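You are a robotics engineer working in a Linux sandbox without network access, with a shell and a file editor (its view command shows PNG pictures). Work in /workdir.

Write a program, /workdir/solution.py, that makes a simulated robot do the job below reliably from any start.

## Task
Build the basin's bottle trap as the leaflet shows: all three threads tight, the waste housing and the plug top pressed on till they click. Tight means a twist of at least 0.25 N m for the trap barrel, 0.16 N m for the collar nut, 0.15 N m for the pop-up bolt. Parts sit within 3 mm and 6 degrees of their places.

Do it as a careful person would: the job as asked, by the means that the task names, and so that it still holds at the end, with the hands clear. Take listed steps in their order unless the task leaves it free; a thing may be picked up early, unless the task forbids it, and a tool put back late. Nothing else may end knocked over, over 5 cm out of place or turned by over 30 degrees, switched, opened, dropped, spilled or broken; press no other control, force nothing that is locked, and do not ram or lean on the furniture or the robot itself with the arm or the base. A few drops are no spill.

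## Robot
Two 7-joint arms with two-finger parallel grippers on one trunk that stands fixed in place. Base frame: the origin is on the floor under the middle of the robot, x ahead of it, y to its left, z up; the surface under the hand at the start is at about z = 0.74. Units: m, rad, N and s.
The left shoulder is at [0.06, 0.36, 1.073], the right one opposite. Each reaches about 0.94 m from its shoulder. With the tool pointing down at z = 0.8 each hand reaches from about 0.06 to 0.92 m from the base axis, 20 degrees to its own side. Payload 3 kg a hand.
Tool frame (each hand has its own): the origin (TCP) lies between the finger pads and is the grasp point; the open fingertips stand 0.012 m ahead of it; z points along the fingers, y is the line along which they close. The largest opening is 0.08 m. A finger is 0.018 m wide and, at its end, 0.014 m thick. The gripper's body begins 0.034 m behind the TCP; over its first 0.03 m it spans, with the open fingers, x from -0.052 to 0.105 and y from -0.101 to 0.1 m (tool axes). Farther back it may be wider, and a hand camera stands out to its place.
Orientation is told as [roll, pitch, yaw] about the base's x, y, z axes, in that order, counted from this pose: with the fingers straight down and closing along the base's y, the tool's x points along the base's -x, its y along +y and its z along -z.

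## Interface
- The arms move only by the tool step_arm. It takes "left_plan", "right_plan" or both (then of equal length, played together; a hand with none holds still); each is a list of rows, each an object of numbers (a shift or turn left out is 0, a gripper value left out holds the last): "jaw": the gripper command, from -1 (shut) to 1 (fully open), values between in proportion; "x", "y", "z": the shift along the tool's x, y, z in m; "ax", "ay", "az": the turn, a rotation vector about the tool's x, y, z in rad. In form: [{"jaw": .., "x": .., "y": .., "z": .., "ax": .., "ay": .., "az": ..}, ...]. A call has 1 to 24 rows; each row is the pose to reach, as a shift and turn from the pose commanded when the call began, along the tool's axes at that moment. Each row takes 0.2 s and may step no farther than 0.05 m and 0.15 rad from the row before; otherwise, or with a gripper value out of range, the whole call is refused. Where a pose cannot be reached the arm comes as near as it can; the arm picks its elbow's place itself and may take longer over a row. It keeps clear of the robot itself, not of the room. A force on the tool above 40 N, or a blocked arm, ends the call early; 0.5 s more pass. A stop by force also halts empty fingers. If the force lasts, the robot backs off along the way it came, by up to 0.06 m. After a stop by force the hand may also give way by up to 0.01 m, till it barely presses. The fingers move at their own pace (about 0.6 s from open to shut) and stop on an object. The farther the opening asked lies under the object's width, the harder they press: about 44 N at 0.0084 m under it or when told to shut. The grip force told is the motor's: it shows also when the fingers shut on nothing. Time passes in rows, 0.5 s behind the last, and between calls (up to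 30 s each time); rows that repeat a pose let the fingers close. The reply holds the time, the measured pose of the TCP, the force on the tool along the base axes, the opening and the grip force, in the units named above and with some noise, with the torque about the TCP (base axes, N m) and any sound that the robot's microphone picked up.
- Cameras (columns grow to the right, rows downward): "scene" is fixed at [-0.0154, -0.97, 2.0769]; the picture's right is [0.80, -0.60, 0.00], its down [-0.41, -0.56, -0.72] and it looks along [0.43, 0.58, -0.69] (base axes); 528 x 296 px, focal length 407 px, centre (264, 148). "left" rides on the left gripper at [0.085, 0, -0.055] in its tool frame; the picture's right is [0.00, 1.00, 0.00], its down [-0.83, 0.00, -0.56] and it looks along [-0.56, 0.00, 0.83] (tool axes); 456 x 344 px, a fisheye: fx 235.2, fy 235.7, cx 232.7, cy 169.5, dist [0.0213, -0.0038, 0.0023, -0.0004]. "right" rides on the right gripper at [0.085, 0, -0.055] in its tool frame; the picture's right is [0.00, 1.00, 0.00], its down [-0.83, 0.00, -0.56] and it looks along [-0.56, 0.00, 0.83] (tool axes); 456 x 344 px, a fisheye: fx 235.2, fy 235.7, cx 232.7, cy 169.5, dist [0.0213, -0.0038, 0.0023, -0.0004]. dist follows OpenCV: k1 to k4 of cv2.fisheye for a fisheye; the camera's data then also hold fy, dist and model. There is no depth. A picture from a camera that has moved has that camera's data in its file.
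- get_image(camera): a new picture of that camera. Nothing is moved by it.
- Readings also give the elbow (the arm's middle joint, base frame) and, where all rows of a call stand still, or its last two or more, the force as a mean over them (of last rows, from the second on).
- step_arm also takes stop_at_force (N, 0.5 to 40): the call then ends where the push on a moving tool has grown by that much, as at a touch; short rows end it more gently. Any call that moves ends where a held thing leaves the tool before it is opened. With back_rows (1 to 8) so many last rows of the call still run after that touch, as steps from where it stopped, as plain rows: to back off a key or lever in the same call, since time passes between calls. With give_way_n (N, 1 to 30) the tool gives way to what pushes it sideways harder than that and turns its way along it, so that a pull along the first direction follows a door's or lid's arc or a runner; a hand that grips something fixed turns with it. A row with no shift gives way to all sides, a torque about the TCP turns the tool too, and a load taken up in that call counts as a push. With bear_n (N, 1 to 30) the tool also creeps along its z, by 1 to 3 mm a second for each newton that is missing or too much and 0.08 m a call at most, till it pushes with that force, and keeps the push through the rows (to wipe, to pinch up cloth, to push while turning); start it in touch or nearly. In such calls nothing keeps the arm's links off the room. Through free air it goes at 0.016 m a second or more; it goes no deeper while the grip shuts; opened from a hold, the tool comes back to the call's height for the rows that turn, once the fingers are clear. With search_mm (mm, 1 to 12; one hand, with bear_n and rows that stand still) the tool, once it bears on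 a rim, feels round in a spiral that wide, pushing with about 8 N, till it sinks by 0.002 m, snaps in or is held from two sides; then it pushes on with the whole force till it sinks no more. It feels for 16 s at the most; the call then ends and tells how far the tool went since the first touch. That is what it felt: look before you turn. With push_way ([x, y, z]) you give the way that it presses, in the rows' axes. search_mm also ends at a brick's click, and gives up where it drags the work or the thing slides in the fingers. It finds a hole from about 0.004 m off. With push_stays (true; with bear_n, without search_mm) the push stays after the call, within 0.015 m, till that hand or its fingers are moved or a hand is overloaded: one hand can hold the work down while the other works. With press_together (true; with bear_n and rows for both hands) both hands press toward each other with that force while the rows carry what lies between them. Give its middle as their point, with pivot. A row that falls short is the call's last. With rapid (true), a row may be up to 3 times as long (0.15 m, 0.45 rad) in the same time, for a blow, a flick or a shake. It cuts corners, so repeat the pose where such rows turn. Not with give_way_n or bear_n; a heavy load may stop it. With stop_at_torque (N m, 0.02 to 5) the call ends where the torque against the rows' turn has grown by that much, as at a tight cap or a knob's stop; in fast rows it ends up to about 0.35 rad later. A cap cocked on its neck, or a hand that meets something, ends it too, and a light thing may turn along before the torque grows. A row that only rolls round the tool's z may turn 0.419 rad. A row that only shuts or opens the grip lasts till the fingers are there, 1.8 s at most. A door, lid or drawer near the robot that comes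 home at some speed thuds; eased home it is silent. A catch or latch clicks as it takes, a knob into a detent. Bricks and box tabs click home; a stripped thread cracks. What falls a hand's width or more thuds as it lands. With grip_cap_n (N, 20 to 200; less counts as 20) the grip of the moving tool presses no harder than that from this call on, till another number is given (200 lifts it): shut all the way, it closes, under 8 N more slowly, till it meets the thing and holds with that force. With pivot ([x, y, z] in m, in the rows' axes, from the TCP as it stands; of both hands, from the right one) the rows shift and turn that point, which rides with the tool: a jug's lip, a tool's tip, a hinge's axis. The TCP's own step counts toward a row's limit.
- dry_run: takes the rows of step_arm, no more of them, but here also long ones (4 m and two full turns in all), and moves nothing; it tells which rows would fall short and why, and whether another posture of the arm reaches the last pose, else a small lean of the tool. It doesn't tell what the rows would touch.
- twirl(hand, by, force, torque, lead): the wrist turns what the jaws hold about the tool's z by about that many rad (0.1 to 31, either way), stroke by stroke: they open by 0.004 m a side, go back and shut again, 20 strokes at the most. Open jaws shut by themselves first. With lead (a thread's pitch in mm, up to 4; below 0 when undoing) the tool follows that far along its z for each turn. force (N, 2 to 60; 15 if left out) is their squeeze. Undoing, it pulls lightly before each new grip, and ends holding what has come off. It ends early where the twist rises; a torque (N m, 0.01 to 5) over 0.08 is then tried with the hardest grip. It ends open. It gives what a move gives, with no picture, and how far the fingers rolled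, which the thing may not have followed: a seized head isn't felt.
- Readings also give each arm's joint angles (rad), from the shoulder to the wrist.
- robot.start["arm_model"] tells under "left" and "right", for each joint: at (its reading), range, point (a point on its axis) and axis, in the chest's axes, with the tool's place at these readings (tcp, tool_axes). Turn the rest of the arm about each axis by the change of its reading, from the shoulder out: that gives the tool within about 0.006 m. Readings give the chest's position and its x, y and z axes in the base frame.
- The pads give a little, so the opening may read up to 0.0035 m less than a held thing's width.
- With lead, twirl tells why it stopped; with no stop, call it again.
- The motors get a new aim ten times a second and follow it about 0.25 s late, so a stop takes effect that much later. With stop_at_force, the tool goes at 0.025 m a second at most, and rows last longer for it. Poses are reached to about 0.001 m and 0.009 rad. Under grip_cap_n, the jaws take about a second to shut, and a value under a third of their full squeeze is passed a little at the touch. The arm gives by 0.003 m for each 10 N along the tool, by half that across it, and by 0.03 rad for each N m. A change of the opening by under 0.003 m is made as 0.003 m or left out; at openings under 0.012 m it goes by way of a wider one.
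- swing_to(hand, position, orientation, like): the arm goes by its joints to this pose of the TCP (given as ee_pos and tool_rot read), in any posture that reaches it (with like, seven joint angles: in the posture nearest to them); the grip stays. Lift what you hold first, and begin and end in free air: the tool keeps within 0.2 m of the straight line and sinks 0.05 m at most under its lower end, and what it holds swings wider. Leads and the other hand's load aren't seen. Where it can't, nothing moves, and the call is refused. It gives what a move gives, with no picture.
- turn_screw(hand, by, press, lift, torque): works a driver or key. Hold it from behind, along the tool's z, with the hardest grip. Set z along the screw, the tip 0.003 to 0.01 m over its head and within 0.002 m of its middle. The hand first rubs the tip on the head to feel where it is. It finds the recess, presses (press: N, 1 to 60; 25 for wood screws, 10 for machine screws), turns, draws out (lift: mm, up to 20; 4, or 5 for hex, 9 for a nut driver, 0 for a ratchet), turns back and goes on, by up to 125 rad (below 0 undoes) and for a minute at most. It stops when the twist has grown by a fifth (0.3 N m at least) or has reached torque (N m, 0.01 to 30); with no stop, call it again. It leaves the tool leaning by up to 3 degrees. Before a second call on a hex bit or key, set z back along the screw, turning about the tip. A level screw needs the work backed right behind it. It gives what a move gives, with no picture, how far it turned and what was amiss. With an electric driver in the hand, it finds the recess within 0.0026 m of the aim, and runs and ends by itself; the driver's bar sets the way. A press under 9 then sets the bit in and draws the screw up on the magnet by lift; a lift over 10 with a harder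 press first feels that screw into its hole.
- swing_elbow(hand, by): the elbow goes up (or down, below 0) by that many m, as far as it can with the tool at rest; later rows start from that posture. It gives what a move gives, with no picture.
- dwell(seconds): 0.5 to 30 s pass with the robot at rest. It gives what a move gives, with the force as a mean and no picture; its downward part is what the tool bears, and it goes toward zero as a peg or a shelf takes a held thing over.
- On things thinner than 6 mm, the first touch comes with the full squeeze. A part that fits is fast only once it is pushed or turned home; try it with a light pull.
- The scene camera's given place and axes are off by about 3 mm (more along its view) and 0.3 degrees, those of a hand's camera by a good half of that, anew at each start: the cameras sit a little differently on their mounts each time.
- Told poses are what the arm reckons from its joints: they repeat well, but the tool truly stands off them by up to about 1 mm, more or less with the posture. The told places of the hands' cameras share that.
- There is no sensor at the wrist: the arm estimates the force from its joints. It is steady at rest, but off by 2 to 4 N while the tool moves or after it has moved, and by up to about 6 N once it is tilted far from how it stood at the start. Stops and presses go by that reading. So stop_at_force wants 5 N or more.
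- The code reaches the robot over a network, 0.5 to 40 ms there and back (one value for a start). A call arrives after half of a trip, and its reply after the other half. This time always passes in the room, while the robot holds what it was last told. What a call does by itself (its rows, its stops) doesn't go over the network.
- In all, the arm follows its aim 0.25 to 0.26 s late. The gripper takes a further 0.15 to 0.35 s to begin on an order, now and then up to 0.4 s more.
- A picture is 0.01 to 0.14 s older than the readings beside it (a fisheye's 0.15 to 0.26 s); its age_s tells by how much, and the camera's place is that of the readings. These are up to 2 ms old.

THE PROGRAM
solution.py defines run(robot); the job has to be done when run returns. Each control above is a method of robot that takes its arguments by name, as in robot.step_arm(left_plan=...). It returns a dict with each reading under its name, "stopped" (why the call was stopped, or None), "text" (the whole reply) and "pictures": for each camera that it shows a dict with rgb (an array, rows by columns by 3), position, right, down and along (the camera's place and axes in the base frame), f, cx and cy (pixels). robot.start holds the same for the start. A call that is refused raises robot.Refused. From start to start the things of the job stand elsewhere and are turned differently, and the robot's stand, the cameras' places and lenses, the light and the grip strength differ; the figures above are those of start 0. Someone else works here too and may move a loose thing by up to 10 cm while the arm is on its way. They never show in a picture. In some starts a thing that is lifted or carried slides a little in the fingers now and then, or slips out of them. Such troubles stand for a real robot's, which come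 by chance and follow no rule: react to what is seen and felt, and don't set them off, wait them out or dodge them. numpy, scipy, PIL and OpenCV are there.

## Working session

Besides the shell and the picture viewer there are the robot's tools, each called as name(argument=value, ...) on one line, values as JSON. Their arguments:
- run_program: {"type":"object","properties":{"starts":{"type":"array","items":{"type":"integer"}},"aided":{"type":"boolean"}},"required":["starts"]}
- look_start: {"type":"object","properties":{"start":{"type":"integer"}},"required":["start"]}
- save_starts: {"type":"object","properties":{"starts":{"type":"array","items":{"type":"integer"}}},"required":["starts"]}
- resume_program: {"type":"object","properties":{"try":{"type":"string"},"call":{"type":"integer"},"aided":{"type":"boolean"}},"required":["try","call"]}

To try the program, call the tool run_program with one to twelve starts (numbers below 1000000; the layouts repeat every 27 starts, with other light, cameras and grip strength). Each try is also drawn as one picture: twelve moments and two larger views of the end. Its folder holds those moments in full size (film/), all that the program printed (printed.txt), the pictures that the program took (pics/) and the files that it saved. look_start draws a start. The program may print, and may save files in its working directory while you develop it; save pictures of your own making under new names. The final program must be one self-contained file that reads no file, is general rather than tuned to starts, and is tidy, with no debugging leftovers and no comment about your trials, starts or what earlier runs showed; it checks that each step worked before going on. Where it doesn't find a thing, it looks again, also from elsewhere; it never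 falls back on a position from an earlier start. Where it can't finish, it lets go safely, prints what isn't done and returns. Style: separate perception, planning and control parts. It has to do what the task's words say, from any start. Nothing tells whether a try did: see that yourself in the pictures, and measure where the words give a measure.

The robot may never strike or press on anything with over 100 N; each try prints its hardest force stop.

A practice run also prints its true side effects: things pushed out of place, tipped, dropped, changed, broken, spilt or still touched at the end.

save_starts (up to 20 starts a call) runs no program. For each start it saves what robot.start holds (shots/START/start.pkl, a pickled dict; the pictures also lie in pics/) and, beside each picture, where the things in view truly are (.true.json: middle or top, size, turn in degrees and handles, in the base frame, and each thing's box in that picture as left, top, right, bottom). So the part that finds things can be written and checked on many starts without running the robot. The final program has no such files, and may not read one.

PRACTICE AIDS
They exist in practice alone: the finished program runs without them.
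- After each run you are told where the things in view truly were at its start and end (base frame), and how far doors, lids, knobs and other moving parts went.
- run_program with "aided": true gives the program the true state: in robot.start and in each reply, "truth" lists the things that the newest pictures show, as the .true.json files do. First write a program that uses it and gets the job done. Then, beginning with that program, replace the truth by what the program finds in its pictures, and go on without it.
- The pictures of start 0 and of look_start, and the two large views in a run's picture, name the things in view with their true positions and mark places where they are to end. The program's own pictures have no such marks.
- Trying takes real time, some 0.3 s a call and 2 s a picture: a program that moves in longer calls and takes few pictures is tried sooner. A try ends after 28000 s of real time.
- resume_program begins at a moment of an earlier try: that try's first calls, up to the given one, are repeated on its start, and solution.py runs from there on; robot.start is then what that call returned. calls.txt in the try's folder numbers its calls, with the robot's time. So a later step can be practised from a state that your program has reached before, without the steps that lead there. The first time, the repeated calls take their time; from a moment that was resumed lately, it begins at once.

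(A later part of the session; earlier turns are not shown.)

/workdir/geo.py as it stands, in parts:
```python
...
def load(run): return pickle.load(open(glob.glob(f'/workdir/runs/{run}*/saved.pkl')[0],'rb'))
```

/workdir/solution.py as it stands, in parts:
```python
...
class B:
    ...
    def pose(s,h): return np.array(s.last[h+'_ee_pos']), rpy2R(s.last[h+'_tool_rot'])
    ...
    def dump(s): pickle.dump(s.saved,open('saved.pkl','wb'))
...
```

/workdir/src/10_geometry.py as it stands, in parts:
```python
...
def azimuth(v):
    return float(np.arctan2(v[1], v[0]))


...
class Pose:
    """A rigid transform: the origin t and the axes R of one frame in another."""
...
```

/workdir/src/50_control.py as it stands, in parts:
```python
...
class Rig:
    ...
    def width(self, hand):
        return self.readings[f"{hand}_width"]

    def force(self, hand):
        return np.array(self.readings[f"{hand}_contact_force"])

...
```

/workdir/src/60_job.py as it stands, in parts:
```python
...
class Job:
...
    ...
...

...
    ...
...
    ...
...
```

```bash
        if np.abs(rig.readings[f"{hand}_joint angles"] - easy).max() > 0.25:
            rig.swing(hand, goal, easy)
        self.at_work[hand] = False

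    def close_in(self, hand, tool, grasp, squeeze):
        """Brings the open fingers from a hover round a part, and shuts them."""
        rig = self.rig
        rig.move(hand, tool.backed(0.035), 0.01)
        rig.trim(hand, tool.backed(0.035))
        if rig.feel(hand, tool) > 0.0025:
            raise Setback("something is in the fingers' way")
        rig.trim(hand, tool)
        rig.grip(hand, grasp.width, squeeze)

    def take(self, hand, name, grasp):
        """Grips a part from a hover over it and lifts it a little."""
        rested = self.world.things[name]
        tool = rested @ grasp.tool
        self.close_in(hand, tool, grasp, RING_SQUEEZE if name in RINGS else FIRM_SQUEEZE)
        self.loads[hand] = Load(name, grasp, rested)
        self.rig.move(hand, tool.shifted(0.03 * Z), 0.01)

    def let_go(self, hand, opening, back=HOVER):
        """Opens the fingers and draws them back along themselves."""
        self.rig.set_jaws(hand, opening)
        self.loads[hand] = None
        self.rig.move(hand, self.rig.pose(hand).backed(back), 0.012)

    def lower(self, hand, tool, entry, slack):
        """Lowers what a hand holds to where the tool has this pose; entry is how far above that it may meet a rim.

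        Where it stops more than the slack too high, it is raised and tried a little aside.
        """
        rig = self.rig
        for offset in TRIALS:
            above = tool.shifted(offset + (entry + 0.003) * Z)
            if rig.pose(hand).t[2] < above.t[2] - 0.001:
                rig.move(hand, rig.pose(hand).at_height(above.t[2]), 0.01)
            if rig.feel(hand, above) > 0.003:
                break
            rig.trim(hand, above)
            rig.feel(hand, tool.shifted(offset - 0.004 * Z), 0.003)
            if rig.pose(hand).t[2] < tool.t[2] + slack:
                return
        raise Setback("the part does not go down to its place")

    def press(self, hand, tool, force, till_click=False):
        """Presses with the fingertips on what lies at the tool's pose. Returns whether it clicked."""
        rig, clicks, pushed = self.rig, self.rig.clicks, 0.0
        rig.move(hand, tool.shifted(0.008 * Z), 0.01)
        rig.trim(hand, tool.shifted(0.008 * Z))
        unloaded = rig.force(hand)[2]
        rig.feel(hand, tool.shifted(-0.012 * Z), 0.003)
        try:
            while rig.force(hand)[2] - unloaded < force and pushed < 0.04 and not (till_click and rig.clicks > clicks):
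                rig.push(hand, 0.0025)
                pushed += 0.0025
        finally:
            rig.push(hand, -pushed - 0.002)
            rig.move(hand, tool.shifted(HOVER * Z), 0.012)
        return rig.clicks > clicks

    def stroke_start(self, name, sweep):
        return Pose(self.world.things[name].t) @ sweep.first

    def come_round(self, name, sweep):
        """Brings the open fingers from a hover down round a part, ready for a stroke."""
        tool = self.stroke_start(name, sweep)
        self.rig.trim(sweep.hand, tool.shifted(HOVER * Z))
        if self.rig.feel(sweep.hand, tool) > 0.003:
            raise Setback("something is in the fingers' way")
        self.rig.trim(sweep.hand, tool)

    def swing_back(self, name, sweep, angle):
        """Opens the fingers after a stroke and turns them back to its start."""
        self.rig.set_jaws(sweep.hand, HOLDS[name][0] + 0.012)
        self.rig.swivel(sweep.hand, -angle, -0.001)
        self.rig.trim(sweep.hand, self.stroke_start(name, sweep))

    def wind(self, name, sweep, angle):
        """Turns a threaded part clockwise, stroke by stroke, and leans on it so that the thread bites."""
        rig, hand, thread, lean = self.rig, sweep.hand, THREADS[name], 0.006
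        strokes = int(np.ceil(angle / sweep.angle))
        for stroke in range(strokes):
            if stroke:
                self.swing_back(name, sweep, angle / strokes)
            lead = np.clip(self.world.proud(name), 0, thread.pitch * angle / strokes / (2 * np.pi))
            rig.grip(hand, HOLDS[name][0], thread.squeeze + 6)
            rig.push(hand, lean)
            height = rig.pose(hand).t[2]
            rig.swivel(hand, angle / strokes, lead)
            sunk = np.clip(height - rig.pose(hand).t[2] + 0.0003, 0, lead)
            rig.push(hand, sunk - lead - lean)
            self.world.things[name] = self.world.things[name].shifted(-sunk * Z)

    def twist(self, name, sweep, unloaded):
        """Twists a part against the other hand, which tells the twist. Returns the highest that was reached.

        The squeeze is so light that the fingers slip before the thread is overloaded.
        """
        rig, hand, thread, highest = self.rig, sweep.hand, THREADS[name], 0.0
        steps, axis = max(int(min(sweep.angle, 1.5) / 0.1), 1), self.world.things[name].t
        for stroke in range(8):
            if stroke:
                self.swing_back(name, sweep, 0.1 * steps)
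            rig.grip(hand, HOLDS[name][0], thread.squeeze + 4 * stroke * (highest > 0.6 * thread.twist))
            for _ in range(steps):
                rig.swivel(hand, 0.1)
                twist = unloaded - rig.moment(other(hand), axis)
                if twist > 1.65 * thread.twist and highest > 1.2 * thread.twist:
                    return twist
                highest = max(highest, twist)
            if stroke and highest > 1.4 * thread.twist:
                break
        return highest
E
cat > src/60_job.py <<'E'


# ======================================================================
# The job
# ======================================================================

# Where each hand stands to look over the table, and the region in which the board is sought.
LOOKOUTS = {"right": ((0.704, -0.06), (0.754, -0.22), (0.704, -0.38)),
            "left": ((0.704, 0.42), (0.754, 0.26), (0.704, 0.10))}
LOOKOUT_Z, LOOKOUT_PITCH = 0.941, 0.316
BOARD_REGION = (np.array([0.6, -0.25]), np.array([0.93, 0.25]))
LIKELY = 0.46


class Scout:
    """Takes the hand cameras to where they see the things, and keeps the world up to date."""

    def __init__(self, hands):
        self.hands, self.rig, self.planner, self.world = hands, hands.rig, hands.planner, hands.world
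        self.inspected = set()

    def look_over_table(self, shift=0 * Z):
        views = []
        for hand, places in LOOKOUTS.items():
            for x, y in places:
                tool = Pose([x, y, LOOKOUT_Z], pointing(np.pi, -LOOKOUT_PITCH)).shifted(shift)
                for rise in (0.0, 0.05, 0.1):
                    if np.isfinite(self.planner.costs(self.world, hand, [[tool.shifted(rise * Z)]], 0.08)[0]):
                        self.hands.travel(hand, tool.shifted(rise * Z), 0.08)
                        views.append(self.rig.look(hand))
                        break
        return views

    def look_from_all_sides(self):
        """Views of the board's middle with each hand turned four ways."""
        views = []
        for hand, side in zip(HANDS, (1, -1)):
            for yaw in (1.5, 0.2, -1.1, -2.4):
                place = self.world.board(np.array([0, 0.17 * side, 0.137]))
                self.hands.travel(hand, Pose([min(place[0] - 0.03, 0.72), *place[1:]], pointing(np.pi + side * yaw)))
                views.append(self.rig.look(hand))
        return views

    def table_bounds(self):
        return self.world.board.t[:2] - BOARD_HALF - 0.1, self.world.board.t[:2] + BOARD_HALF + 0.1

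    def survey(self):
        """Finds the board, corrects the cameras' mounts and finds all the parts."""
        world = self.world
        for shift in (0 * Z, 0.04 * Z - 0.06 * X):
            views = self.look_over_table(shift)
            board = find_board(views, *BOARD_REGION)
            if board:
                break
        else:
            raise Setback("the board with the holder is not to be seen")
        world.set_board(board)
        for name, place in zip(("base", "seal", "gasket"), ((0, 0), *RAILS)):
            self.seek(name, views, board.t[:2] + place - 0.03, board.t[:2] + place + 0.03)
        calibrate(views + self.look_from_all_sides(), world)
        for name in RESTS:
            if name not in world.things:
                self.seek(name, views, *self.table_bounds())

    def seek(self, name, views, low, high, least=DOUBTFUL):
        """Searches the views for a part within the bounds. Returns whether it was found."""
        score, pose = search(name, views, self.world, low, high, enough=LIKELY)
        if score > least:
            self.world.things[name] = squared(name, pose)
            self.inspected.discard(name)
        return score > least

    def look_at(self, point, distance, count=2, worth=lambda tool: 0.0, **angles):
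        """Views of a point from so many different sides."""
        options, views = self.planner.viewpoints(self.world, point, distance, **angles), []

        def effort(option):
            cost, hand, tool = option
            sight = unit(point - (tool @ CAMERA).t)
            sameness = sum(max(0.8 - between(sight, unit(point - view.camera.t)), 0) for view in views)
            way, angle = self.rig.pose(hand).gap(tool)
            return cost + way + 0.15 * angle + 0.6 * (not self.hands.at_work[hand]) + 6 * sameness - worth(tool)

        for _ in range(count + 3):
            if not options or len(views) == count:
                break
            _, hand, tool = best = min(options, key=effort)
            options = [option for option in options if option[1] != hand or option[2].gap(tool)[1] > 0.3]
            try:
                self.hands.travel(hand, tool, 0.08)
                views.append(self.rig.look(hand))
            except Setback as setback:
                print(f"No view from there: {setback}")
        return views

    def find(self, name, last_place=None):
        """Finds a part that is not where it was thought to be: first round that place, then all over the table."""
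        world = self.world
        if last_place is None and name in world.things:
            last_place = world.middle(name)
        world.things.pop(name, None)
        if last_place is not None:
            views = self.look_at(np.r_[last_place[:2], BOARD_Z + 0.03], 0.25, pitches=(0, 18, 34))
            if self.seek(name, views, last_place[:2] - 0.13, last_place[:2] + 0.13, LIKELY):
                return
        for shift in (0 * Z, 0.04 * Z - 0.06 * X):
            if self.seek(name, self.look_over_table(shift), *self.table_bounds()):
                return
        raise Setback(f"the {name} is not to be seen")

    def inspect(self, name):
        """Looks closely at a part that does not plainly stand on the board."""
        world, pose = self.world, self.world.things[name]
        margin = (BOARD_HALF - np.abs(world.board.local(pose.t)[:2])).min()
        if name in self.inspected or (pose.tilt < 0.1 and margin > 0.01):
            return
        middle = world.middle(name)
        views = self.look_at(middle, 0.16)
        score, pose = refit(name, pose, views, world) if views else (0.0, pose)
        if score < SURE and views:
            found = search(name, views, world, middle[:2] - 0.025, middle[:2] + 0.025)
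            score, pose = max((score, pose), found, key=lambda choice: choice[0])
        if score < DOUBTFUL:
            raise Setback(f"the {name} is not where it was")
        world.things[name] = squared(name, pose)
        if name == "bolt":
            self.find_bolt_thread()
        self.inspected.add(name)

    def find_bolt_thread(self):
        """Tells the bolt's two ends apart by the ripple of its thread."""
        world, ripples = self.world, np.zeros((0, 2))
        for distance in (0.075, 0.085, 0.1):
            pose, middle = world.things["bolt"], world.middle("bolt")
            views = self.look_at(middle, distance, 1, lambda tool: -8 * abs(unit((tool @ CAMERA).t - middle) @ pose.axis),
                                 pitches=(0, -10, 10), bearings=(0.0, 0.2, 0.4))
            for view in views:
                score, near = settle("bolt", pose, [view], world.others("bolt"), known=True)
                if score < 0.25:
                    raise Setback("the bolt is not where it was")
                ends = (near, end_for_end("bolt", squared("bolt", near)))
                ripples = np.r_[ripples, [[thread_ripple(end, view) for end in ends]]]
            foot, head = np.nan_to_num(ripples, nan=0.0).max(axis=0, initial=0.0)
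            if max(foot, head) > 2.5 * min(foot, head) > 0:
                break
        if head > foot:
            world.things["bolt"] = squared("bolt", end_for_end("bolt", world.things["bolt"]))

    def confirm(self, name, views):
        """Checks that a loose part still rests as it was seen, and takes over its finer pose."""
        before, middle = self.world.things[name], self.world.middle(name)
        score, pose = refit(name, before, views, self.world)
        if score < DOUBTFUL:
            raise Setback(f"the {name} is not where it was")
        self.world.things[name] = pose
        if np.linalg.norm(self.world.middle(name) - middle) > 0.008 or before.gap(pose)[1] > 0.25:
            raise Setback(f"the {name} rests otherwise than was thought")

    def track(self, name, views):
        """Takes over the pose of a part on the trap from the views. Returns whether they show it there."""
        score, pose = fit_on_trap(name, views, self.world)
        if score > DOUBTFUL:
            self.world.things[name] = pose
        return score > DOUBTFUL

    def sees_on_trap(self, name, views=()):
        """Whether a part sits on the trap, by these views or else by new ones."""
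        if views and self.track(name, views) and self.world.is_put_on(name):
            return True
        top = self.world.place_for(name, STEPS[name].rest + SHAPES[name].height).t
        views = [*views, *self.look_at(top, 0.14)]
        return bool(views) and self.track(name, views) and self.world.is_put_on(name)


class Job:
    """The leaflet's steps, each with its checks and its ways out of trouble."""

    def __init__(self, robot):
        self.rig, self.planner, self.world = Rig(robot), Planner(robot.start), World()
        self.hands = Hands(self.rig, self.planner, self.world)
        self.scout = Scout(self.hands)
        self.barred, self.moving, self.done = [], None, []

    def build(self):
        self.attempt(self.scout.survey, "finding the parts")
        for name in STEPS:
            if name == "sieve":
                self.clear_ahead()
            self.attempt(lambda: self.install(name), f"fitting the {name}")
            self.done.append(name)

    def attempt(self, action, what, tries=8):
        """Does something till it works, setting things right after each setback."""
        self.barred = []
        for k in range(tries):
            try:
                if k:
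                    self.recover()
                return action()
            except Setback as setback:
                print(f"While {what}: {setback}")
        raise Setback(f"gave up {what}")

    def free_hands(self):
        """Sets down what the hands carry and draws them back from what they touch."""
        rig, hands = self.rig, self.hands
        for hand in sorted(HANDS, key=lambda hand: -rig.pose(hand).axis[2]):
            load = hands.loads[hand]
            if load and rig.holds(hand, load.grasp.width):
                self.raise_load(hand)
                self.set_down(hand)
            elif hands.at_work[hand]:
                width = load.grasp.opening if load else rig.width(hand)
                gripping = rig.readings[f"{hand}_finger_force"] > 8 and width > 0.002
                near = min(self.planner.hand_room(self.world, [rig.pose(hand)], width)[:2]) < 0.01
                if load or gripping or near:
                    hands.let_go(hand, min(width + 0.009 * gripping, 0.08), 0.04)

    def recover(self):
        """Frees the hands and finds the part that was being moved."""
        dropped = [self.rig.pose(hand).t for hand, load in self.hands.loads.items()
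                   if load and not self.rig.holds(hand, load.grasp.width)]
        self.free_hands()
        name = self.moving
        if name is None:
            return
        at_trap = self.world.is_at_trap(Pose(dropped[0])) if dropped else (
            name in self.world.things and self.world.is_at_trap(self.world.things[name]))
        if at_trap:
            self.world.things[name] = self.world.place_for(name, STEPS[name].rest)
            self.scout.sees_on_trap(name)
        if not at_trap or self.scout_lost(name):
            self.scout.find(name, dropped[0] if dropped else None)
        self.moving = None

    def scout_lost(self, name):
        top = self.world.middle(name)
        return not self.scout.track(name, self.scout.look_at(top, 0.14))

    def clear_ahead(self):
        """Moves away the parts that the growing trap would put out of the hands' reach."""
        world = self.world
        for name in world.loose():
            if list(STEPS).index(name) > list(STEPS).index("barrel") and world.aside(name) < 0.14:
                in_outlet_sweep = world.top(name) > BOARD_Z + 0.06 and world.aside(name) < 0.1
                if in_outlet_sweep or self.planner.will_be_blocked(world, name):
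                    try:
                        self.attempt(lambda: self.move_aside(name), f"moving the {name} aside", 4)
                    except Setback as setback:
                        print(f"Left for later: {setback}")
                        self.recover()

    def install(self, name):
        world = self.world
        if name not in world.built:
            if name not in world.things:
                self.scout.find(name)
            if not world.is_put_on(name):
                self.bring(name)
            world.built.append(name)
        if name in THREADS:
            self.run_down(name)
            self.tighten(name)
        elif name in CLICKS:
            self.click_home(name)
        elif name in RINGS:
            self.seat_ring(name)

    # Carrying

    def with_room(self, plan, point, spare=()):
        """The plan for the world as it is; if there is none, a loose part near the point is first moved aside."""
        world, result = self.world, plan(self.world)
        neighbours = [name for name in world.loose() if name not in spare]
        for name in sorted(neighbours, key=lambda name: np.linalg.norm(world.middle(name) - point))[:3]:
            if result is None and plan(world.changed(**{name: None})) is not None:
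                self.move_aside(name, spare)
                result = plan(world)
        if result is None:
            raise Setback("no hand has room there")
        return result

    def bring(self, name):
        """Takes a part to the trap, by way of a free spot if no grasp serves both where it is and there."""
        for _ in range(3):
            self.moving = name
            self.scout.inspect(name)
            carry = self.planner.to_trap(self.world, name, self.barred)
            if carry and carry.cost < 7:
                self.fetch(name, carry)
                return self.put_on(carry.hand, name, carry.targets)
            self.move_aside(name)
        raise Setback(f"no hand can take the {name} to the trap")

    def move_aside(self, name, spare=()):
        self.moving = name
        self.scout.inspect(name)
        carry = self.with_room(lambda world: self.planner.to_free_spot(world, name, self.barred),
                               self.world.middle(name), (name, *spare))
        self.fetch(name, carry)
        self.set_down(carry.hand, carry.targets)

    def fetch(self, name, carry):
        """Hovers over a part, checks where it is and takes it."""
        hand, grasp, views = carry.hand, carry.grasp, []
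        self.moving, tool = name, self.world.things[name] @ grasp.tool
        self.barred.append((hand, tool))
        hovers = [tool.backed(HOVER + 0.05), tool.backed(HOVER).shifted(0.05 * Z)]
        costs = self.planner.costs(self.world, hand, [[hover] for hover in hovers], grasp.opening)
        for hover in ([hovers[costs.argmin()]] if np.isfinite(costs.min()) else []) + [tool.backed(HOVER)]:
            self.hands.travel(hand, hover, grasp.opening, [name])
            views.append(self.rig.look(hand))
            self.scout.confirm(name, views)
        self.hands.take(hand, name, grasp)
        self.barred.pop()

    def check_load(self, hand, views):
        """Takes over how the hand holds its load from the views."""
        load = self.hands.loads[hand]
        score, held = fit_held(load.name, load.grasp.tool.inverse(), views)
        if score > 0.25:
            self.hands.loads[hand] = load._replace(grasp=load.grasp._replace(tool=held.inverse()))

    def best_target(self, hand, targets):
        name, grasp, _ = self.hands.loads[hand]
        costs = self.planner.put_costs(self.world, hand, name, grasp, targets) if targets else np.array([np.inf])
        if not np.isfinite(costs.min()):
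            raise Setback(f"the {name} cannot be put there as it is held")
        return targets[np.argmin(costs + [0.15 * self.rig.pose(hand).gap(t @ grasp.tool)[1] for t in targets])]

    def raise_load(self, hand):
        """Lifts a load clear of the trap if it is there."""
        name, grasp, _ = self.hands.loads[hand]
        tool = self.rig.pose(hand)
        part = tool @ grasp.tool.inverse()
        if self.world.is_at_trap(part):
            clear = max(self.world.top(built) for built in ("holder", *self.world.built)) + OVER_TRAP
            self.rig.move(hand, tool.shifted(max(clear - part.t[2], 0) * Z), 0.01)

    def set_down(self, hand, targets=None):
        """Puts a hand's load on a free spot of the board."""
        rig, hands, world = self.rig, self.hands, self.world
        name, _, rested = hands.loads[hand]
        self.check_load(hand, [rig.look(hand)])
        if targets is None:
            targets = self.planner.resting_targets(world, name, nearest_rest(name, rested))
        target = self.best_target(hand, targets)
        hands.travel(hand, (target @ hands.loads[hand].grasp.tool).shifted(0.03 * Z))
        self.check_load(hand, [rig.look(hand)])
        grasp = hands.loads[hand].grasp
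        rig.feel(hand, (target @ grasp.tool).shifted(-0.006 * Z), 0.003)
        world.things[name] = squared(name, rig.pose(hand) @ grasp.tool.inverse())
        hands.let_go(hand, release_opening(grasp))
        score, pose = refit(name, world.things[name], [rig.look(hand)], world)
        if score < DOUBTFUL:
            raise Setback(f"the {name} did not stay where it was put")
        world.things[name], self.moving = squared(name, pose), None

    def put_on(self, hand, name, targets):
        """Holds a part over the trap, looks at both from two sides, lowers it and lets go."""
        rig, hands, world, step = self.rig, self.hands, self.world, STEPS[name]
        self.check_load(hand, [rig.look(hand)])
        target = self.best_target(hand, targets)
        over = target.at_height(max(world.top(built) for built in ("holder", *world.built)) + OVER_TRAP)
        grasp = hands.loads[hand].grasp
        sides = [pose @ grasp.tool for pose in spun(over, (0.8, -0.8, 0.45, -0.45))]
        costs = self.planner.costs(world.changed(**{name: None}), hand, [[side] for side in sides], grasp.width)
        costs += [0.2 * rig.pose(hand).gap(side)[1] + (k > 1) for k, side in enumerate(sides)]
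        views = []
        for hover in ([sides[costs.argmin()]] if costs.min() < 3 else []) + [over @ grasp.tool]:
            hands.travel(hand, hover, near=world.built)
            views.append(rig.look(hand))
        self.check_load(hand, views[-1:])
        grasp = hands.loads[hand].grasp
        world.things.pop(name)
        self.sight_taker(name, views, grasp)
        height = stop_height(name, grasp.tool.inverse())
        target = Pose(world.place_for(name, height).t, target.R)
        slack = np.inf if name in RINGS else 0.002 if name == "barrel" else 0.003
        hands.lower(hand, target @ grasp.tool, max(step.entry - height, 0.002), slack)
        world.things[name] = target
        hands.let_go(hand, release_opening(grasp))
        if not self.scout.sees_on_trap(name, [rig.look(hand)]):
            raise Setback(f"the {name} does not sit right on the trap")
        self.moving = None

    def sight_taker(self, name, views, grasp):
        """Takes over the pose of the part that is to take this one; the held part hides some of it."""
        world, taker = self.world, STEPS[name].taker
        others = world.others(taker) + [(name, view.tool @ grasp.tool.inverse()) for view in views]
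        score, pose = settle(taker, world.things[taker], views, others, ON_TRAP, known=True)
        if score < 0.25:
            raise Setback(f"the {taker} is not to be seen in its place")
        world.things[taker] = pose

    # Pressing

    def press_on(self, name, force, tried):
        """Presses on a part with the fingertips, across the ways that were tried. Returns whether it clicked."""
        options = self.planner.press_poses(self.world, name, tried)
        if not options:
            raise Setback(f"no hand can press on the {name}")
        _, hand, tool = min(options, key=lambda o: o[0] + self.rig.pose(o[1]).gap(o[2]) @ np.array([2.0, 0.2]))
        tried.append(tool)
        self.hands.travel(hand, tool.shifted(HOVER * Z), PRESS_OPENINGS[name], self.world.built)
        before = self.world.things[name].t
        self.scout.track(name, [self.rig.look(hand)])
        clicked = self.hands.press(hand, tool.shifted(self.world.things[name].t - before), force, name in CLICKS)
        if not self.scout.sees_on_trap(name, [self.rig.look(hand)]):
            self.lose(name)
        return clicked

    def lose(self, name):
        """Gives a part that has left its place back to the loose ones."""
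        self.world.built.remove(name)
        self.moving = name
        raise Setback(f"the {name} does not sit right on the trap")

    def seat_ring(self, name):
        tried = []
        while self.world.proud(name) > 0.0018 or self.world.things[name].tilt > 0.07:
            if len(tried) == 3:
                raise Setback(f"the {name} does not go down to its seat")
            self.press_on(name, 8 + 5 * len(tried), tried)

    def click_home(self, name):
        tried = []
        if not any(self.press_on(name, force, tried) for force in (34, 37)):
            raise Setback(f"the {name} does not click")

    # Screwing

    def hover_for(self, name, sweep):
        """Brings a hand over a part on the trap, ready to turn it, and looks where the part is."""
        hover = self.hands.stroke_start(name, sweep).shifted(HOVER * Z)
        self.hands.travel(sweep.hand, hover, HOLDS[name][0] + 0.012, self.world.built)
        if not self.scout.sees_on_trap(name, [self.rig.look(sweep.hand)]):
            self.lose(name)
        self.hands.travel(sweep.hand, self.hands.stroke_start(name, sweep).shifted(HOVER * Z), HOLDS[name][0] + 0.012)
        for angle in np.arange(sweep.angle, 0.3, -0.4):
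            tool = self.rig.pose(sweep.hand).shifted(-HOVER * Z)
            axis = self.world.things[name].t
            if self.rig.reaches(sweep.hand, [tool.turned(-a * Z, axis) for a in np.linspace(0, angle + 0.15, 16)]):
                return sweep._replace(angle=angle)
        raise Setback(f"the {sweep.hand} hand cannot turn the {name}")

    def turn_part(self, name, angle):
        """Turns a threaded part clockwise, then looks how high it stands and where the outlet points."""
        rig, world = self.rig, self.world
        sweeps = [sweep for sweep in (self.planner.sweep(world, hand, name) for hand in HANDS) if sweep]
        if not sweeps:
            raise Setback(f"no hand can turn the {name}")
        sweep = self.hover_for(name, min(sweeps, key=lambda s: s.cost + 0.5 * (not self.hands.at_work[s.hand])))
        self.hands.come_round(name, sweep)
        self.hands.wind(name, sweep, angle)
        rig.set_jaws(sweep.hand, HOLDS[name][0] + 0.012)
        rig.move(sweep.hand, rig.pose(sweep.hand).shifted(HOVER * Z), 0.012)
        views = [rig.look(sweep.hand)]
        views += self.scout.look_at(world.things["barrel"].t + 0.09 * Z, 0.18, pitches=(0, 18))
        self.scout.track("barrel", views)
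        if not self.scout.sees_on_trap(name, views):
            self.lose(name)

    def run_down(self, name):
        """Turns a part down its thread till it stands on its seat."""
        for _ in range(3):
            if self.world.proud(name) < 0.0017:
                return
            self.turn_part(name, 2 * np.pi * (self.world.proud(name) / THREADS[name].pitch + 0.3))
        raise Setback(f"the {name} does not go down its thread")

    def tighten(self, name):
        """Turns the outlet to where it suits, holds the trap with one hand and twists the part with the other."""
        world, planner, thread = self.world, self.planner, THREADS[name]
        for _ in range(3):
            angle = self.with_room(lambda world: planner.outlet_turn(world, name), world.board.t)
            if angle == 0:
                break
            self.turn_part(name, angle)
        counter = self.with_room(lambda world: planner.counter(world, name), world.board.t)
        sweep = self.hover_for(name, counter.sweep)
        self.hands.come_round(name, sweep)
        try:
            self.lift_trap(name, sweep.hand, counter)
            twist = self.hands.twist(name, sweep, self.hold_trap(name, counter))
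        finally:
            self.release_trap(name, sweep.hand, counter)
        if twist < 1.2 * thread.twist:
            raise Setback(f"the {name} took a twist of only {twist:.2f} N m")
        print(f"The {name} is tight with a twist of {twist:.2f} N m")
        if not self.scout.sees_on_trap(name, [self.rig.look(sweep.hand)]):
            self.lose(name)

    def shift_trap(self, shift):
        self.world.things.update(self.world.with_trap(lambda pose: pose.shifted(shift)).things)

    def lift_trap(self, name, hand, counter):
        """Brings the other hand near; for a hold on the base, the trap is then lifted out of the holder."""
        side = upright(self.world.things[THREADS[name].counter]) @ counter.grasp.tool
        self.hands.travel(counter.hand, side.backed(SIDE_HOVER).shifted(counter.lift * Z), counter.grasp.opening,
                          self.world.built, alone=False)
        if counter.lift:
            self.rig.grip(hand, HOLDS[name][0])
            self.shift_trap(counter.lift * Z)
            self.rig.move(hand, self.rig.pose(hand).shifted(counter.lift * Z), 0.012)

    def hold_trap(self, name, counter):
        """Grips the trap from the side. Returns the moment that this hand reads while nothing twists."""
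        world, held = self.world, THREADS[name].counter
        score, pose = settle(held, world.things[held], [self.rig.look(counter.hand)], world.others(held), ON_TRAP, True)
        tool = upright(pose if score > DOUBTFUL else world.things[held]) @ counter.grasp.tool
        self.hands.close_in(counter.hand, tool, counter.grasp, FIRM_SQUEEZE)
        self.rig.call("dwell", seconds=0.5)
        return self.rig.moment(counter.hand, world.things[name].t)

    def release_trap(self, name, hand, counter):
        """Takes the side hand away, sets the trap back into the holder if it was lifted, and lets go of it."""
        rig, hands, world = self.rig, self.hands, self.world
        if rig.pose(counter.hand).axis[2] > -0.5:
            hands.let_go(counter.hand, counter.grasp.opening, SIDE_HOVER)
        lift = world.things["base"].t[2] - BOARD_Z
        if lift > 0.02:
            self.shift_trap(-lift * Z)
            if rig.holds(hand, HOLDS[name][0]):
                rig.grip(hand, HOLDS[name][0])
                hands.lower(hand, rig.pose(hand).shifted(-lift * Z), STEPS["base"].entry, 0.005)
        rig.set_jaws(hand, HOLDS[name][0] + 0.012)
        rig.move(hand, rig.pose(hand).shifted(HOVER * Z), 0.012)

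    def finish(self):
        """Frees the hands, takes them off the board and tells what is left undone."""
        for action in (self.free_hands, *(lambda hand=hand: self.hands.park(hand) for hand in HANDS)):
            try:
                action()
            except Setback as setback:
                print(f"While clearing the hands: {setback}")
        left = [name for name in STEPS if name not in self.done]
        print(f"Not done: {', '.join(left)}" if left else "The trap is built")


def run(robot):
    job = Job(robot)
    try:
        job.build()
    except Setback as setback:
        print(f"Stopping: {setback}")
    job.finish()
E
sed -i 's/import pairwise, product/import islice, pairwise, product/' src/10_geometry.py
python - <<'E'
s=open('/workdir/src/40_planning.py').read()
s=s.replace("def pointing(","def pointing(")
import sys; sys.path.insert(0,'/workdir')
from dv import *
print(np.round(pointing(np.pi,-0.316),3)); print(np.round(rpy2R([0,0.316,0]),3)); print(np.round(pointing(np.pi,0.316),3)); print(np.round(pointing(np.pi+1.5),3)-np.round(rpy2R([0,0,1.5]),3))
E
python tmp/plan.py 9 4
```

```text
[[-0.95   0.     0.311]
 [ 0.     1.    -0.   ]
 [-0.311  0.    -0.95 ]]
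[[-0.95   0.    -0.311]
 [ 0.     1.     0.   ]
 [ 0.311  0.    -0.95 ]]
[[-0.95   0.    -0.311]
 [ 0.     1.     0.   ]
 [ 0.311  0.    -0.95 ]]
[[0. 0. 0.]
 [0. 0. 0.]
 [0. 0. 0.]]
 9 [ 0.74 -0.03] bolt:CANT | [r4.3/0.5 l-75 0.065 1.8/2.8] [r4.3/0.5 l-75  2.1/1.0] bolt:CANT bolt:NONE [r4.3/0.5 l-75  1.6/4.2] t26
 4 [ 0.74 -0.03] | [r4.3/0.5 r75 0.065 1.8/3.0] [r4.3/0.5 l-75  2.1/1.0] bolt>r129/4.2 [r4.3/0.5 l-75  1.6/4.3] t23
```

```bash
cd /workdir && sed -i 's/pointing(np.pi, -LOOKOUT_PITCH)/pointing(np.pi, LOOKOUT_PITCH)/' src/60_job.py && cat > devtail.py <<'E'


# ---- dev ----
import pickle, traceback, functools
_S=dict(n=0,saved=[],depth=0,rig=None,truth={},t0=time.time()); _F=open('log.txt','w')
_TN={'hair sieve':'sieve','base seal':'seal','dip tube':'tube','tube washer':'washer','waste gasket':'gasket','strainer flange':'flange','trap barrel':'barrel','collar nut':'nut','waste housing':'housing','pop-up bolt':'bolt','plug top':'plug','trap base':'base'}
def _f(x):
    if isinstance(x,Pose): return f'<{x.t[0]*1000:.1f} {x.t[1]*1000:.1f} {x.t[2]*1000:.1f} t{np.degrees(x.tilt):.1f} x{np.degrees(azimuth(x.R[:,0])):.0f}>'
    if isinstance(x,(float,np.floating)): return f'{x:.4g}'
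    if isinstance(x,np.ndarray): return str(np.round(x,4).tolist())
    if isinstance(x,Carry): return f'Carry({x.cost:.1f} {x.hand} {_f(x.grasp)})'
    if isinstance(x,Grasp): return f'G{_f(x.tool)}w{x.width}'
    if isinstance(x,(tuple,list)): return '('+' '.join(map(_f,x))+')' if len(x)<7 else f'[{len(x)}]'
    if isinstance(x,View): return f'v{x.k}'
    if isinstance(x,(str,int,bool,np.bool_)) or x is None: return str(x)
    return '.'
def _log(*a):
    r=_S['rig']; _F.write(f"{_S['n']:4d} {r.readings['time_s'] if r else 0:6.0f} "+' '*_S['depth']+' '.join(map(_f,a))+'\n'); _F.flush()
_print=print
def print(*a): _log('PRINT',*a); _print(f"[{_S['n']}]",*[str(x)[:170] for x in a])
def _tr(n):
    t=_S['truth'].get(n)
    return f"TRUTH {t['centre']} t{t['tilt']} y{t['yaw']}" if t else ''
def _trace(owner,name,after=None,enter=True):
    f=owner[name] if isinstance(owner,dict) else getattr(owner,name)
    def g(*a,**k):
        args=a if isinstance(owner,dict) else a[1:]
        if enter: _log(name,*args)
        _S['depth']+=1; t=time.process_time()
        try: r=f(*a,**k)
        finally: _S['depth']-=1
        t=time.process_time()-t
        if not enter: _log(name,*args,'->',r,after(a,r) if after else '',f'cpu{t:.0f}' if t>2 else '')
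        return r
    owner.__setitem__(name,g) if isinstance(owner,dict) else setattr(owner,name,g)
_call=Rig.call
def _c(self,control,**k):
    _S['n']+=1; _S['rig']=self; r=_call(self,control,**k)
    if r.get('stopped') and 'as was asked' not in r['stopped']: _log('STOPPED',r['stopped'])
    for l in r['text'].split('\n'):
        if 'heard' in l or 'fall short' in l: _log('TEXT',l[:220])
    return r
Rig.call=_c
_look=Rig.look
def _l(self,hand):
    v=_look(self,hand); v.k=len(_S['saved']); R=self.readings
    _S['truth']={_TN[t['name']]:t for t in R.get('truth') or [] if t['name'] in _TN}
    _S['saved'].append(dict(name=str(_S['n']),cam=hand,pic=R['pictures'][hand],truth=R.get('truth'),read={k:x for k,x in R.items() if k.startswith(hand)},
        things={k:(p.t,p.R) for k,p in _S['job'].world.things.items()},built=list(_S['job'].world.built),mounts={h:(m.t,m.R) for h,m in self.mounts.items()}))
    return v
Rig.look=_l
def _mid(a,r):
    if r[1] is None: return ''
    off=SHAPES[a[0]].middle+(0.0175*X if a[0]=='barrel' else 0); return f'mid{_f(r[1](off))} '+_tr(a[0])
def _held(a,r):
    off=SHAPES[a[0]].middle+(0.0175*X if a[0]=='barrel' else 0); d=a[1].gap(r[1]); return f'd{_f(r[1].t-a[1].t)} a{d[1]:.3f} mid{_f((a[2][-1].tool@r[1])(off))} '+_tr(a[0])
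G=globals()
for n in('refit','fit_on_trap','search'): _trace(G,n,_mid,False)
_trace(G,'fit_held',_held,False); _trace(G,'thread_ripple',None,False)
_trace(Rig,'feel',lambda a,r:f'at{_f(a[0].pose(a[1]))} F{_f(a[0].force(a[1]))}',False)
_trace(Rig,'grip',lambda a,r:f"w{a[0].width(a[1])} f{a[0].readings[a[1]+'_finger_force']}",False)
_trace(Rig,'push',lambda a,r:f'z{a[0].pose(a[1]).t[2]:.4f} F{_f(a[0].force(a[1]))}',False)
_trace(Rig,'moment',None,False); _trace(Rig,'swing')
for n in('to_trap','to_free_spot','will_be_blocked','counter','outlet_turn'): _trace(Planner,n,None,False)
for n in('travel','park','take','let_go','lower','press','wind','twist'): _trace(Hands,n)
for n in('survey','find','inspect','look_at'): _trace(Scout,n)
for n in('recover','move_aside','set_down','put_on','press_on','turn_part','tighten','release_trap'): _trace(Job,n)
_trace(Job,'sight_taker',lambda a,r:_f(a[0].world.things[STEPS[a[1]].taker])+_tr(STEPS[a[1]].taker),False)
_install=Job.install
def _i(self,name):
    _log('=====',name,f"real{time.time()-_S['t0']:.0f} cpu{time.process_time():.0f}"); w=self.world; P=lambda p:(p.t,p.R)
    pickle.dump(dict(things={k:P(p) for k,p in w.things.items()},board=P(w.board),built=w.built,mounts={h:P(m) for h,m in self.rig.mounts.items()},done=self.done,at_work=self.hands.at_work,inspected=self.scout.inspected,start=_S['start'],n=_S['n'],readings={k:x for k,x in self.rig.readings.items() if k not in('pictures','truth')}),open(f"state{_S['n']}.pkl",'wb'))
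    return _install(self,name)
Job.install=_i
def run(robot):
    st=pickle.load(open(RESUME,'rb')) if RESUME else None
    if st:
        for k,x in {**st['readings'],**st['start']}.items(): robot.start.setdefault(k,x)
    _S['start']={k:robot.start[k] for k in('arm_model','chest position','chest axes')}
    job=_S['job']=Job(robot); _S['rig']=job.rig
    try:
        try:
            if st:
                w=job.world; w.board=Pose(*st['board']); w.things.update({k:Pose(*p) for k,p in st['things'].items()}); w.built+=st['built']; job.done+=st['done']
                job.rig.mounts.update({h:Pose(*p) for h,p in st['mounts'].items()}); job.hands.at_work.update(st['at_work']); job.scout.inspected|=st['inspected']; _S['n']=st['n']
                for name in STEPS:
                    if name not in job.done: job.attempt(lambda:job.install(name),f'fitting the {name}'); job.done.append(name)
            else: job.build()
        except Setback as s: print(f'Stopping: {s}')
        job.finish()
    except Exception: _print(traceback.format_exc()[-900:]); _log(traceback.format_exc())
    finally: pickle.dump(_S['saved'],open('saved.pkl','wb'))
E
cat > mk.py <<'E'
import sys,glob
src=''.join(open(f).read() for f in sorted(glob.glob('/workdir/src/*.py')))
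if sys.argv[1]=='dev':
    res=sys.argv[2] if len(sys.argv)>2 else None
    src+=f'\nRESUME={res!r}\n'+open('/workdir/devtail.py').read()
open('/workdir/solution.py','w').write(src); compile(src,'s','exec')
E
python mk.py dev; python -m pyflakes solution.py 2>&1 | head
```

```text
python3.13: No module named pyflakes
```

run_program(starts=[7], aided=true)

```text
start 7: the program ran to its end; ended at 135 s after 84 calls; force stops 0; side effects: bt barrel is still touched; picture: runs/032_start7/film.png
truly, at the start (base frame, m): hair sieve middle [0.637, 0.0, 0.777], turned -66.0 degrees; base seal middle [0.672, 0.155, 0.759], turned -90.0 degrees; dip tube middle [0.774, 0.129, 0.797], turned -51.0 degrees; tube washer middle [0.743, 0.36, 0.751], turned 114.0 degrees; waste gasket middle [0.672, -0.205, 0.76], turned -90.0 degrees; strainer flange middle [0.789, -0.172, 0.757], turned 176.0 degrees; trap barrel middle [0.62, 0.368, 0.77], turned 153.0 degrees; collar nut middle [0.639, -0.113, 0.758], turned 26.0 degrees; waste housing middle [0.775, -0.067, 0.769], turned 81.0 degrees; pop-up bolt middle [0.706, -0.317, 0.759], turned 85.0 degrees; plug top middle [0.81, -0.326, 0.758], turned -170.0 degrees; trap base middle [0.74, 0.02, 0.776], turned -90.0 degrees; grey draining board middle [0.74, 0.02, 0.755], turned -90.0 degrees
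truly, at the end (base frame, m): hair sieve middle [0.637, 0.0, 0.777], turned -66.0 degrees; base seal middle [0.672, 0.155, 0.759], turned -90.0 degrees; dip tube middle [0.774, 0.129, 0.797], turned -51.0 degrees; tube washer middle [0.743, 0.36, 0.751], turned 114.0 degrees; waste gasket middle [0.672, -0.205, 0.76], turned -90.0 degrees; strainer flange middle [0.789, -0.172, 0.757], turned 176.0 degrees; trap barrel middle [0.755, 0.012, 0.826], turned -26.0 degrees; collar nut middle [0.639, -0.113, 0.758], turned 26.0 degrees; waste housing middle [0.775, -0.067, 0.769], turned 81.0 degrees; pop-up bolt middle [0.705, -0.311, 0.759], turned 96.0 degrees; plug top middle [0.81, -0.326, 0.758], turned -170.0 degrees; trap base middle [0.741, 0.02, 0.776], turned -93.0 degrees; grey draining board middle [0.74, 0.02, 0.755], turned -90.0 degrees; bottle trap leaflet middle [1.018, -0.089, 0.873], turned -95.0 degrees; green draining board middle [0.94, 0.084, 0.602], turned 180.0 degrees; face disc middle [0.632, 0.022, 0.43], turned 180.0 degrees
[82] While fitting the base: the part does not go down to its place
1955, in free_hands
    self.set_down(hand)
    ~~~~~~~~~~~~~^^^^^^
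  File "solution.py", line 2323, in g
    try: r=f(*a,**k)
           ~^^^^^^^^
  File "solution.py", line 2090, in set_down
    targets = self.planner.resting_targets(world, name, nearest_rest(name, rested))
  File "solution.py", line 1215, in resting_targets
    targets = [foot.turned(spin * Z, 0 * Z).shifted(spot) for spot in self.free_spots(world, name) for spin in SPINS]
                                                                      ~~~~~~~~~~~~~~~^^^^^^^^^^^^^
  File "solution.py", line 1202, in free_spots
    merit -= np.maximum(0.06 - np.linalg.norm((spots - world.middle(name))[:, :2], axis=1), 0)
                                                       ~~~~~~~~~~~~^^^^^^
  File "solution.py", line 379, in middle
    return self.things[name](SHAPES[name].middle)
           ~~~~~~~~~~~^^^^^^
KeyError: 'base'
```

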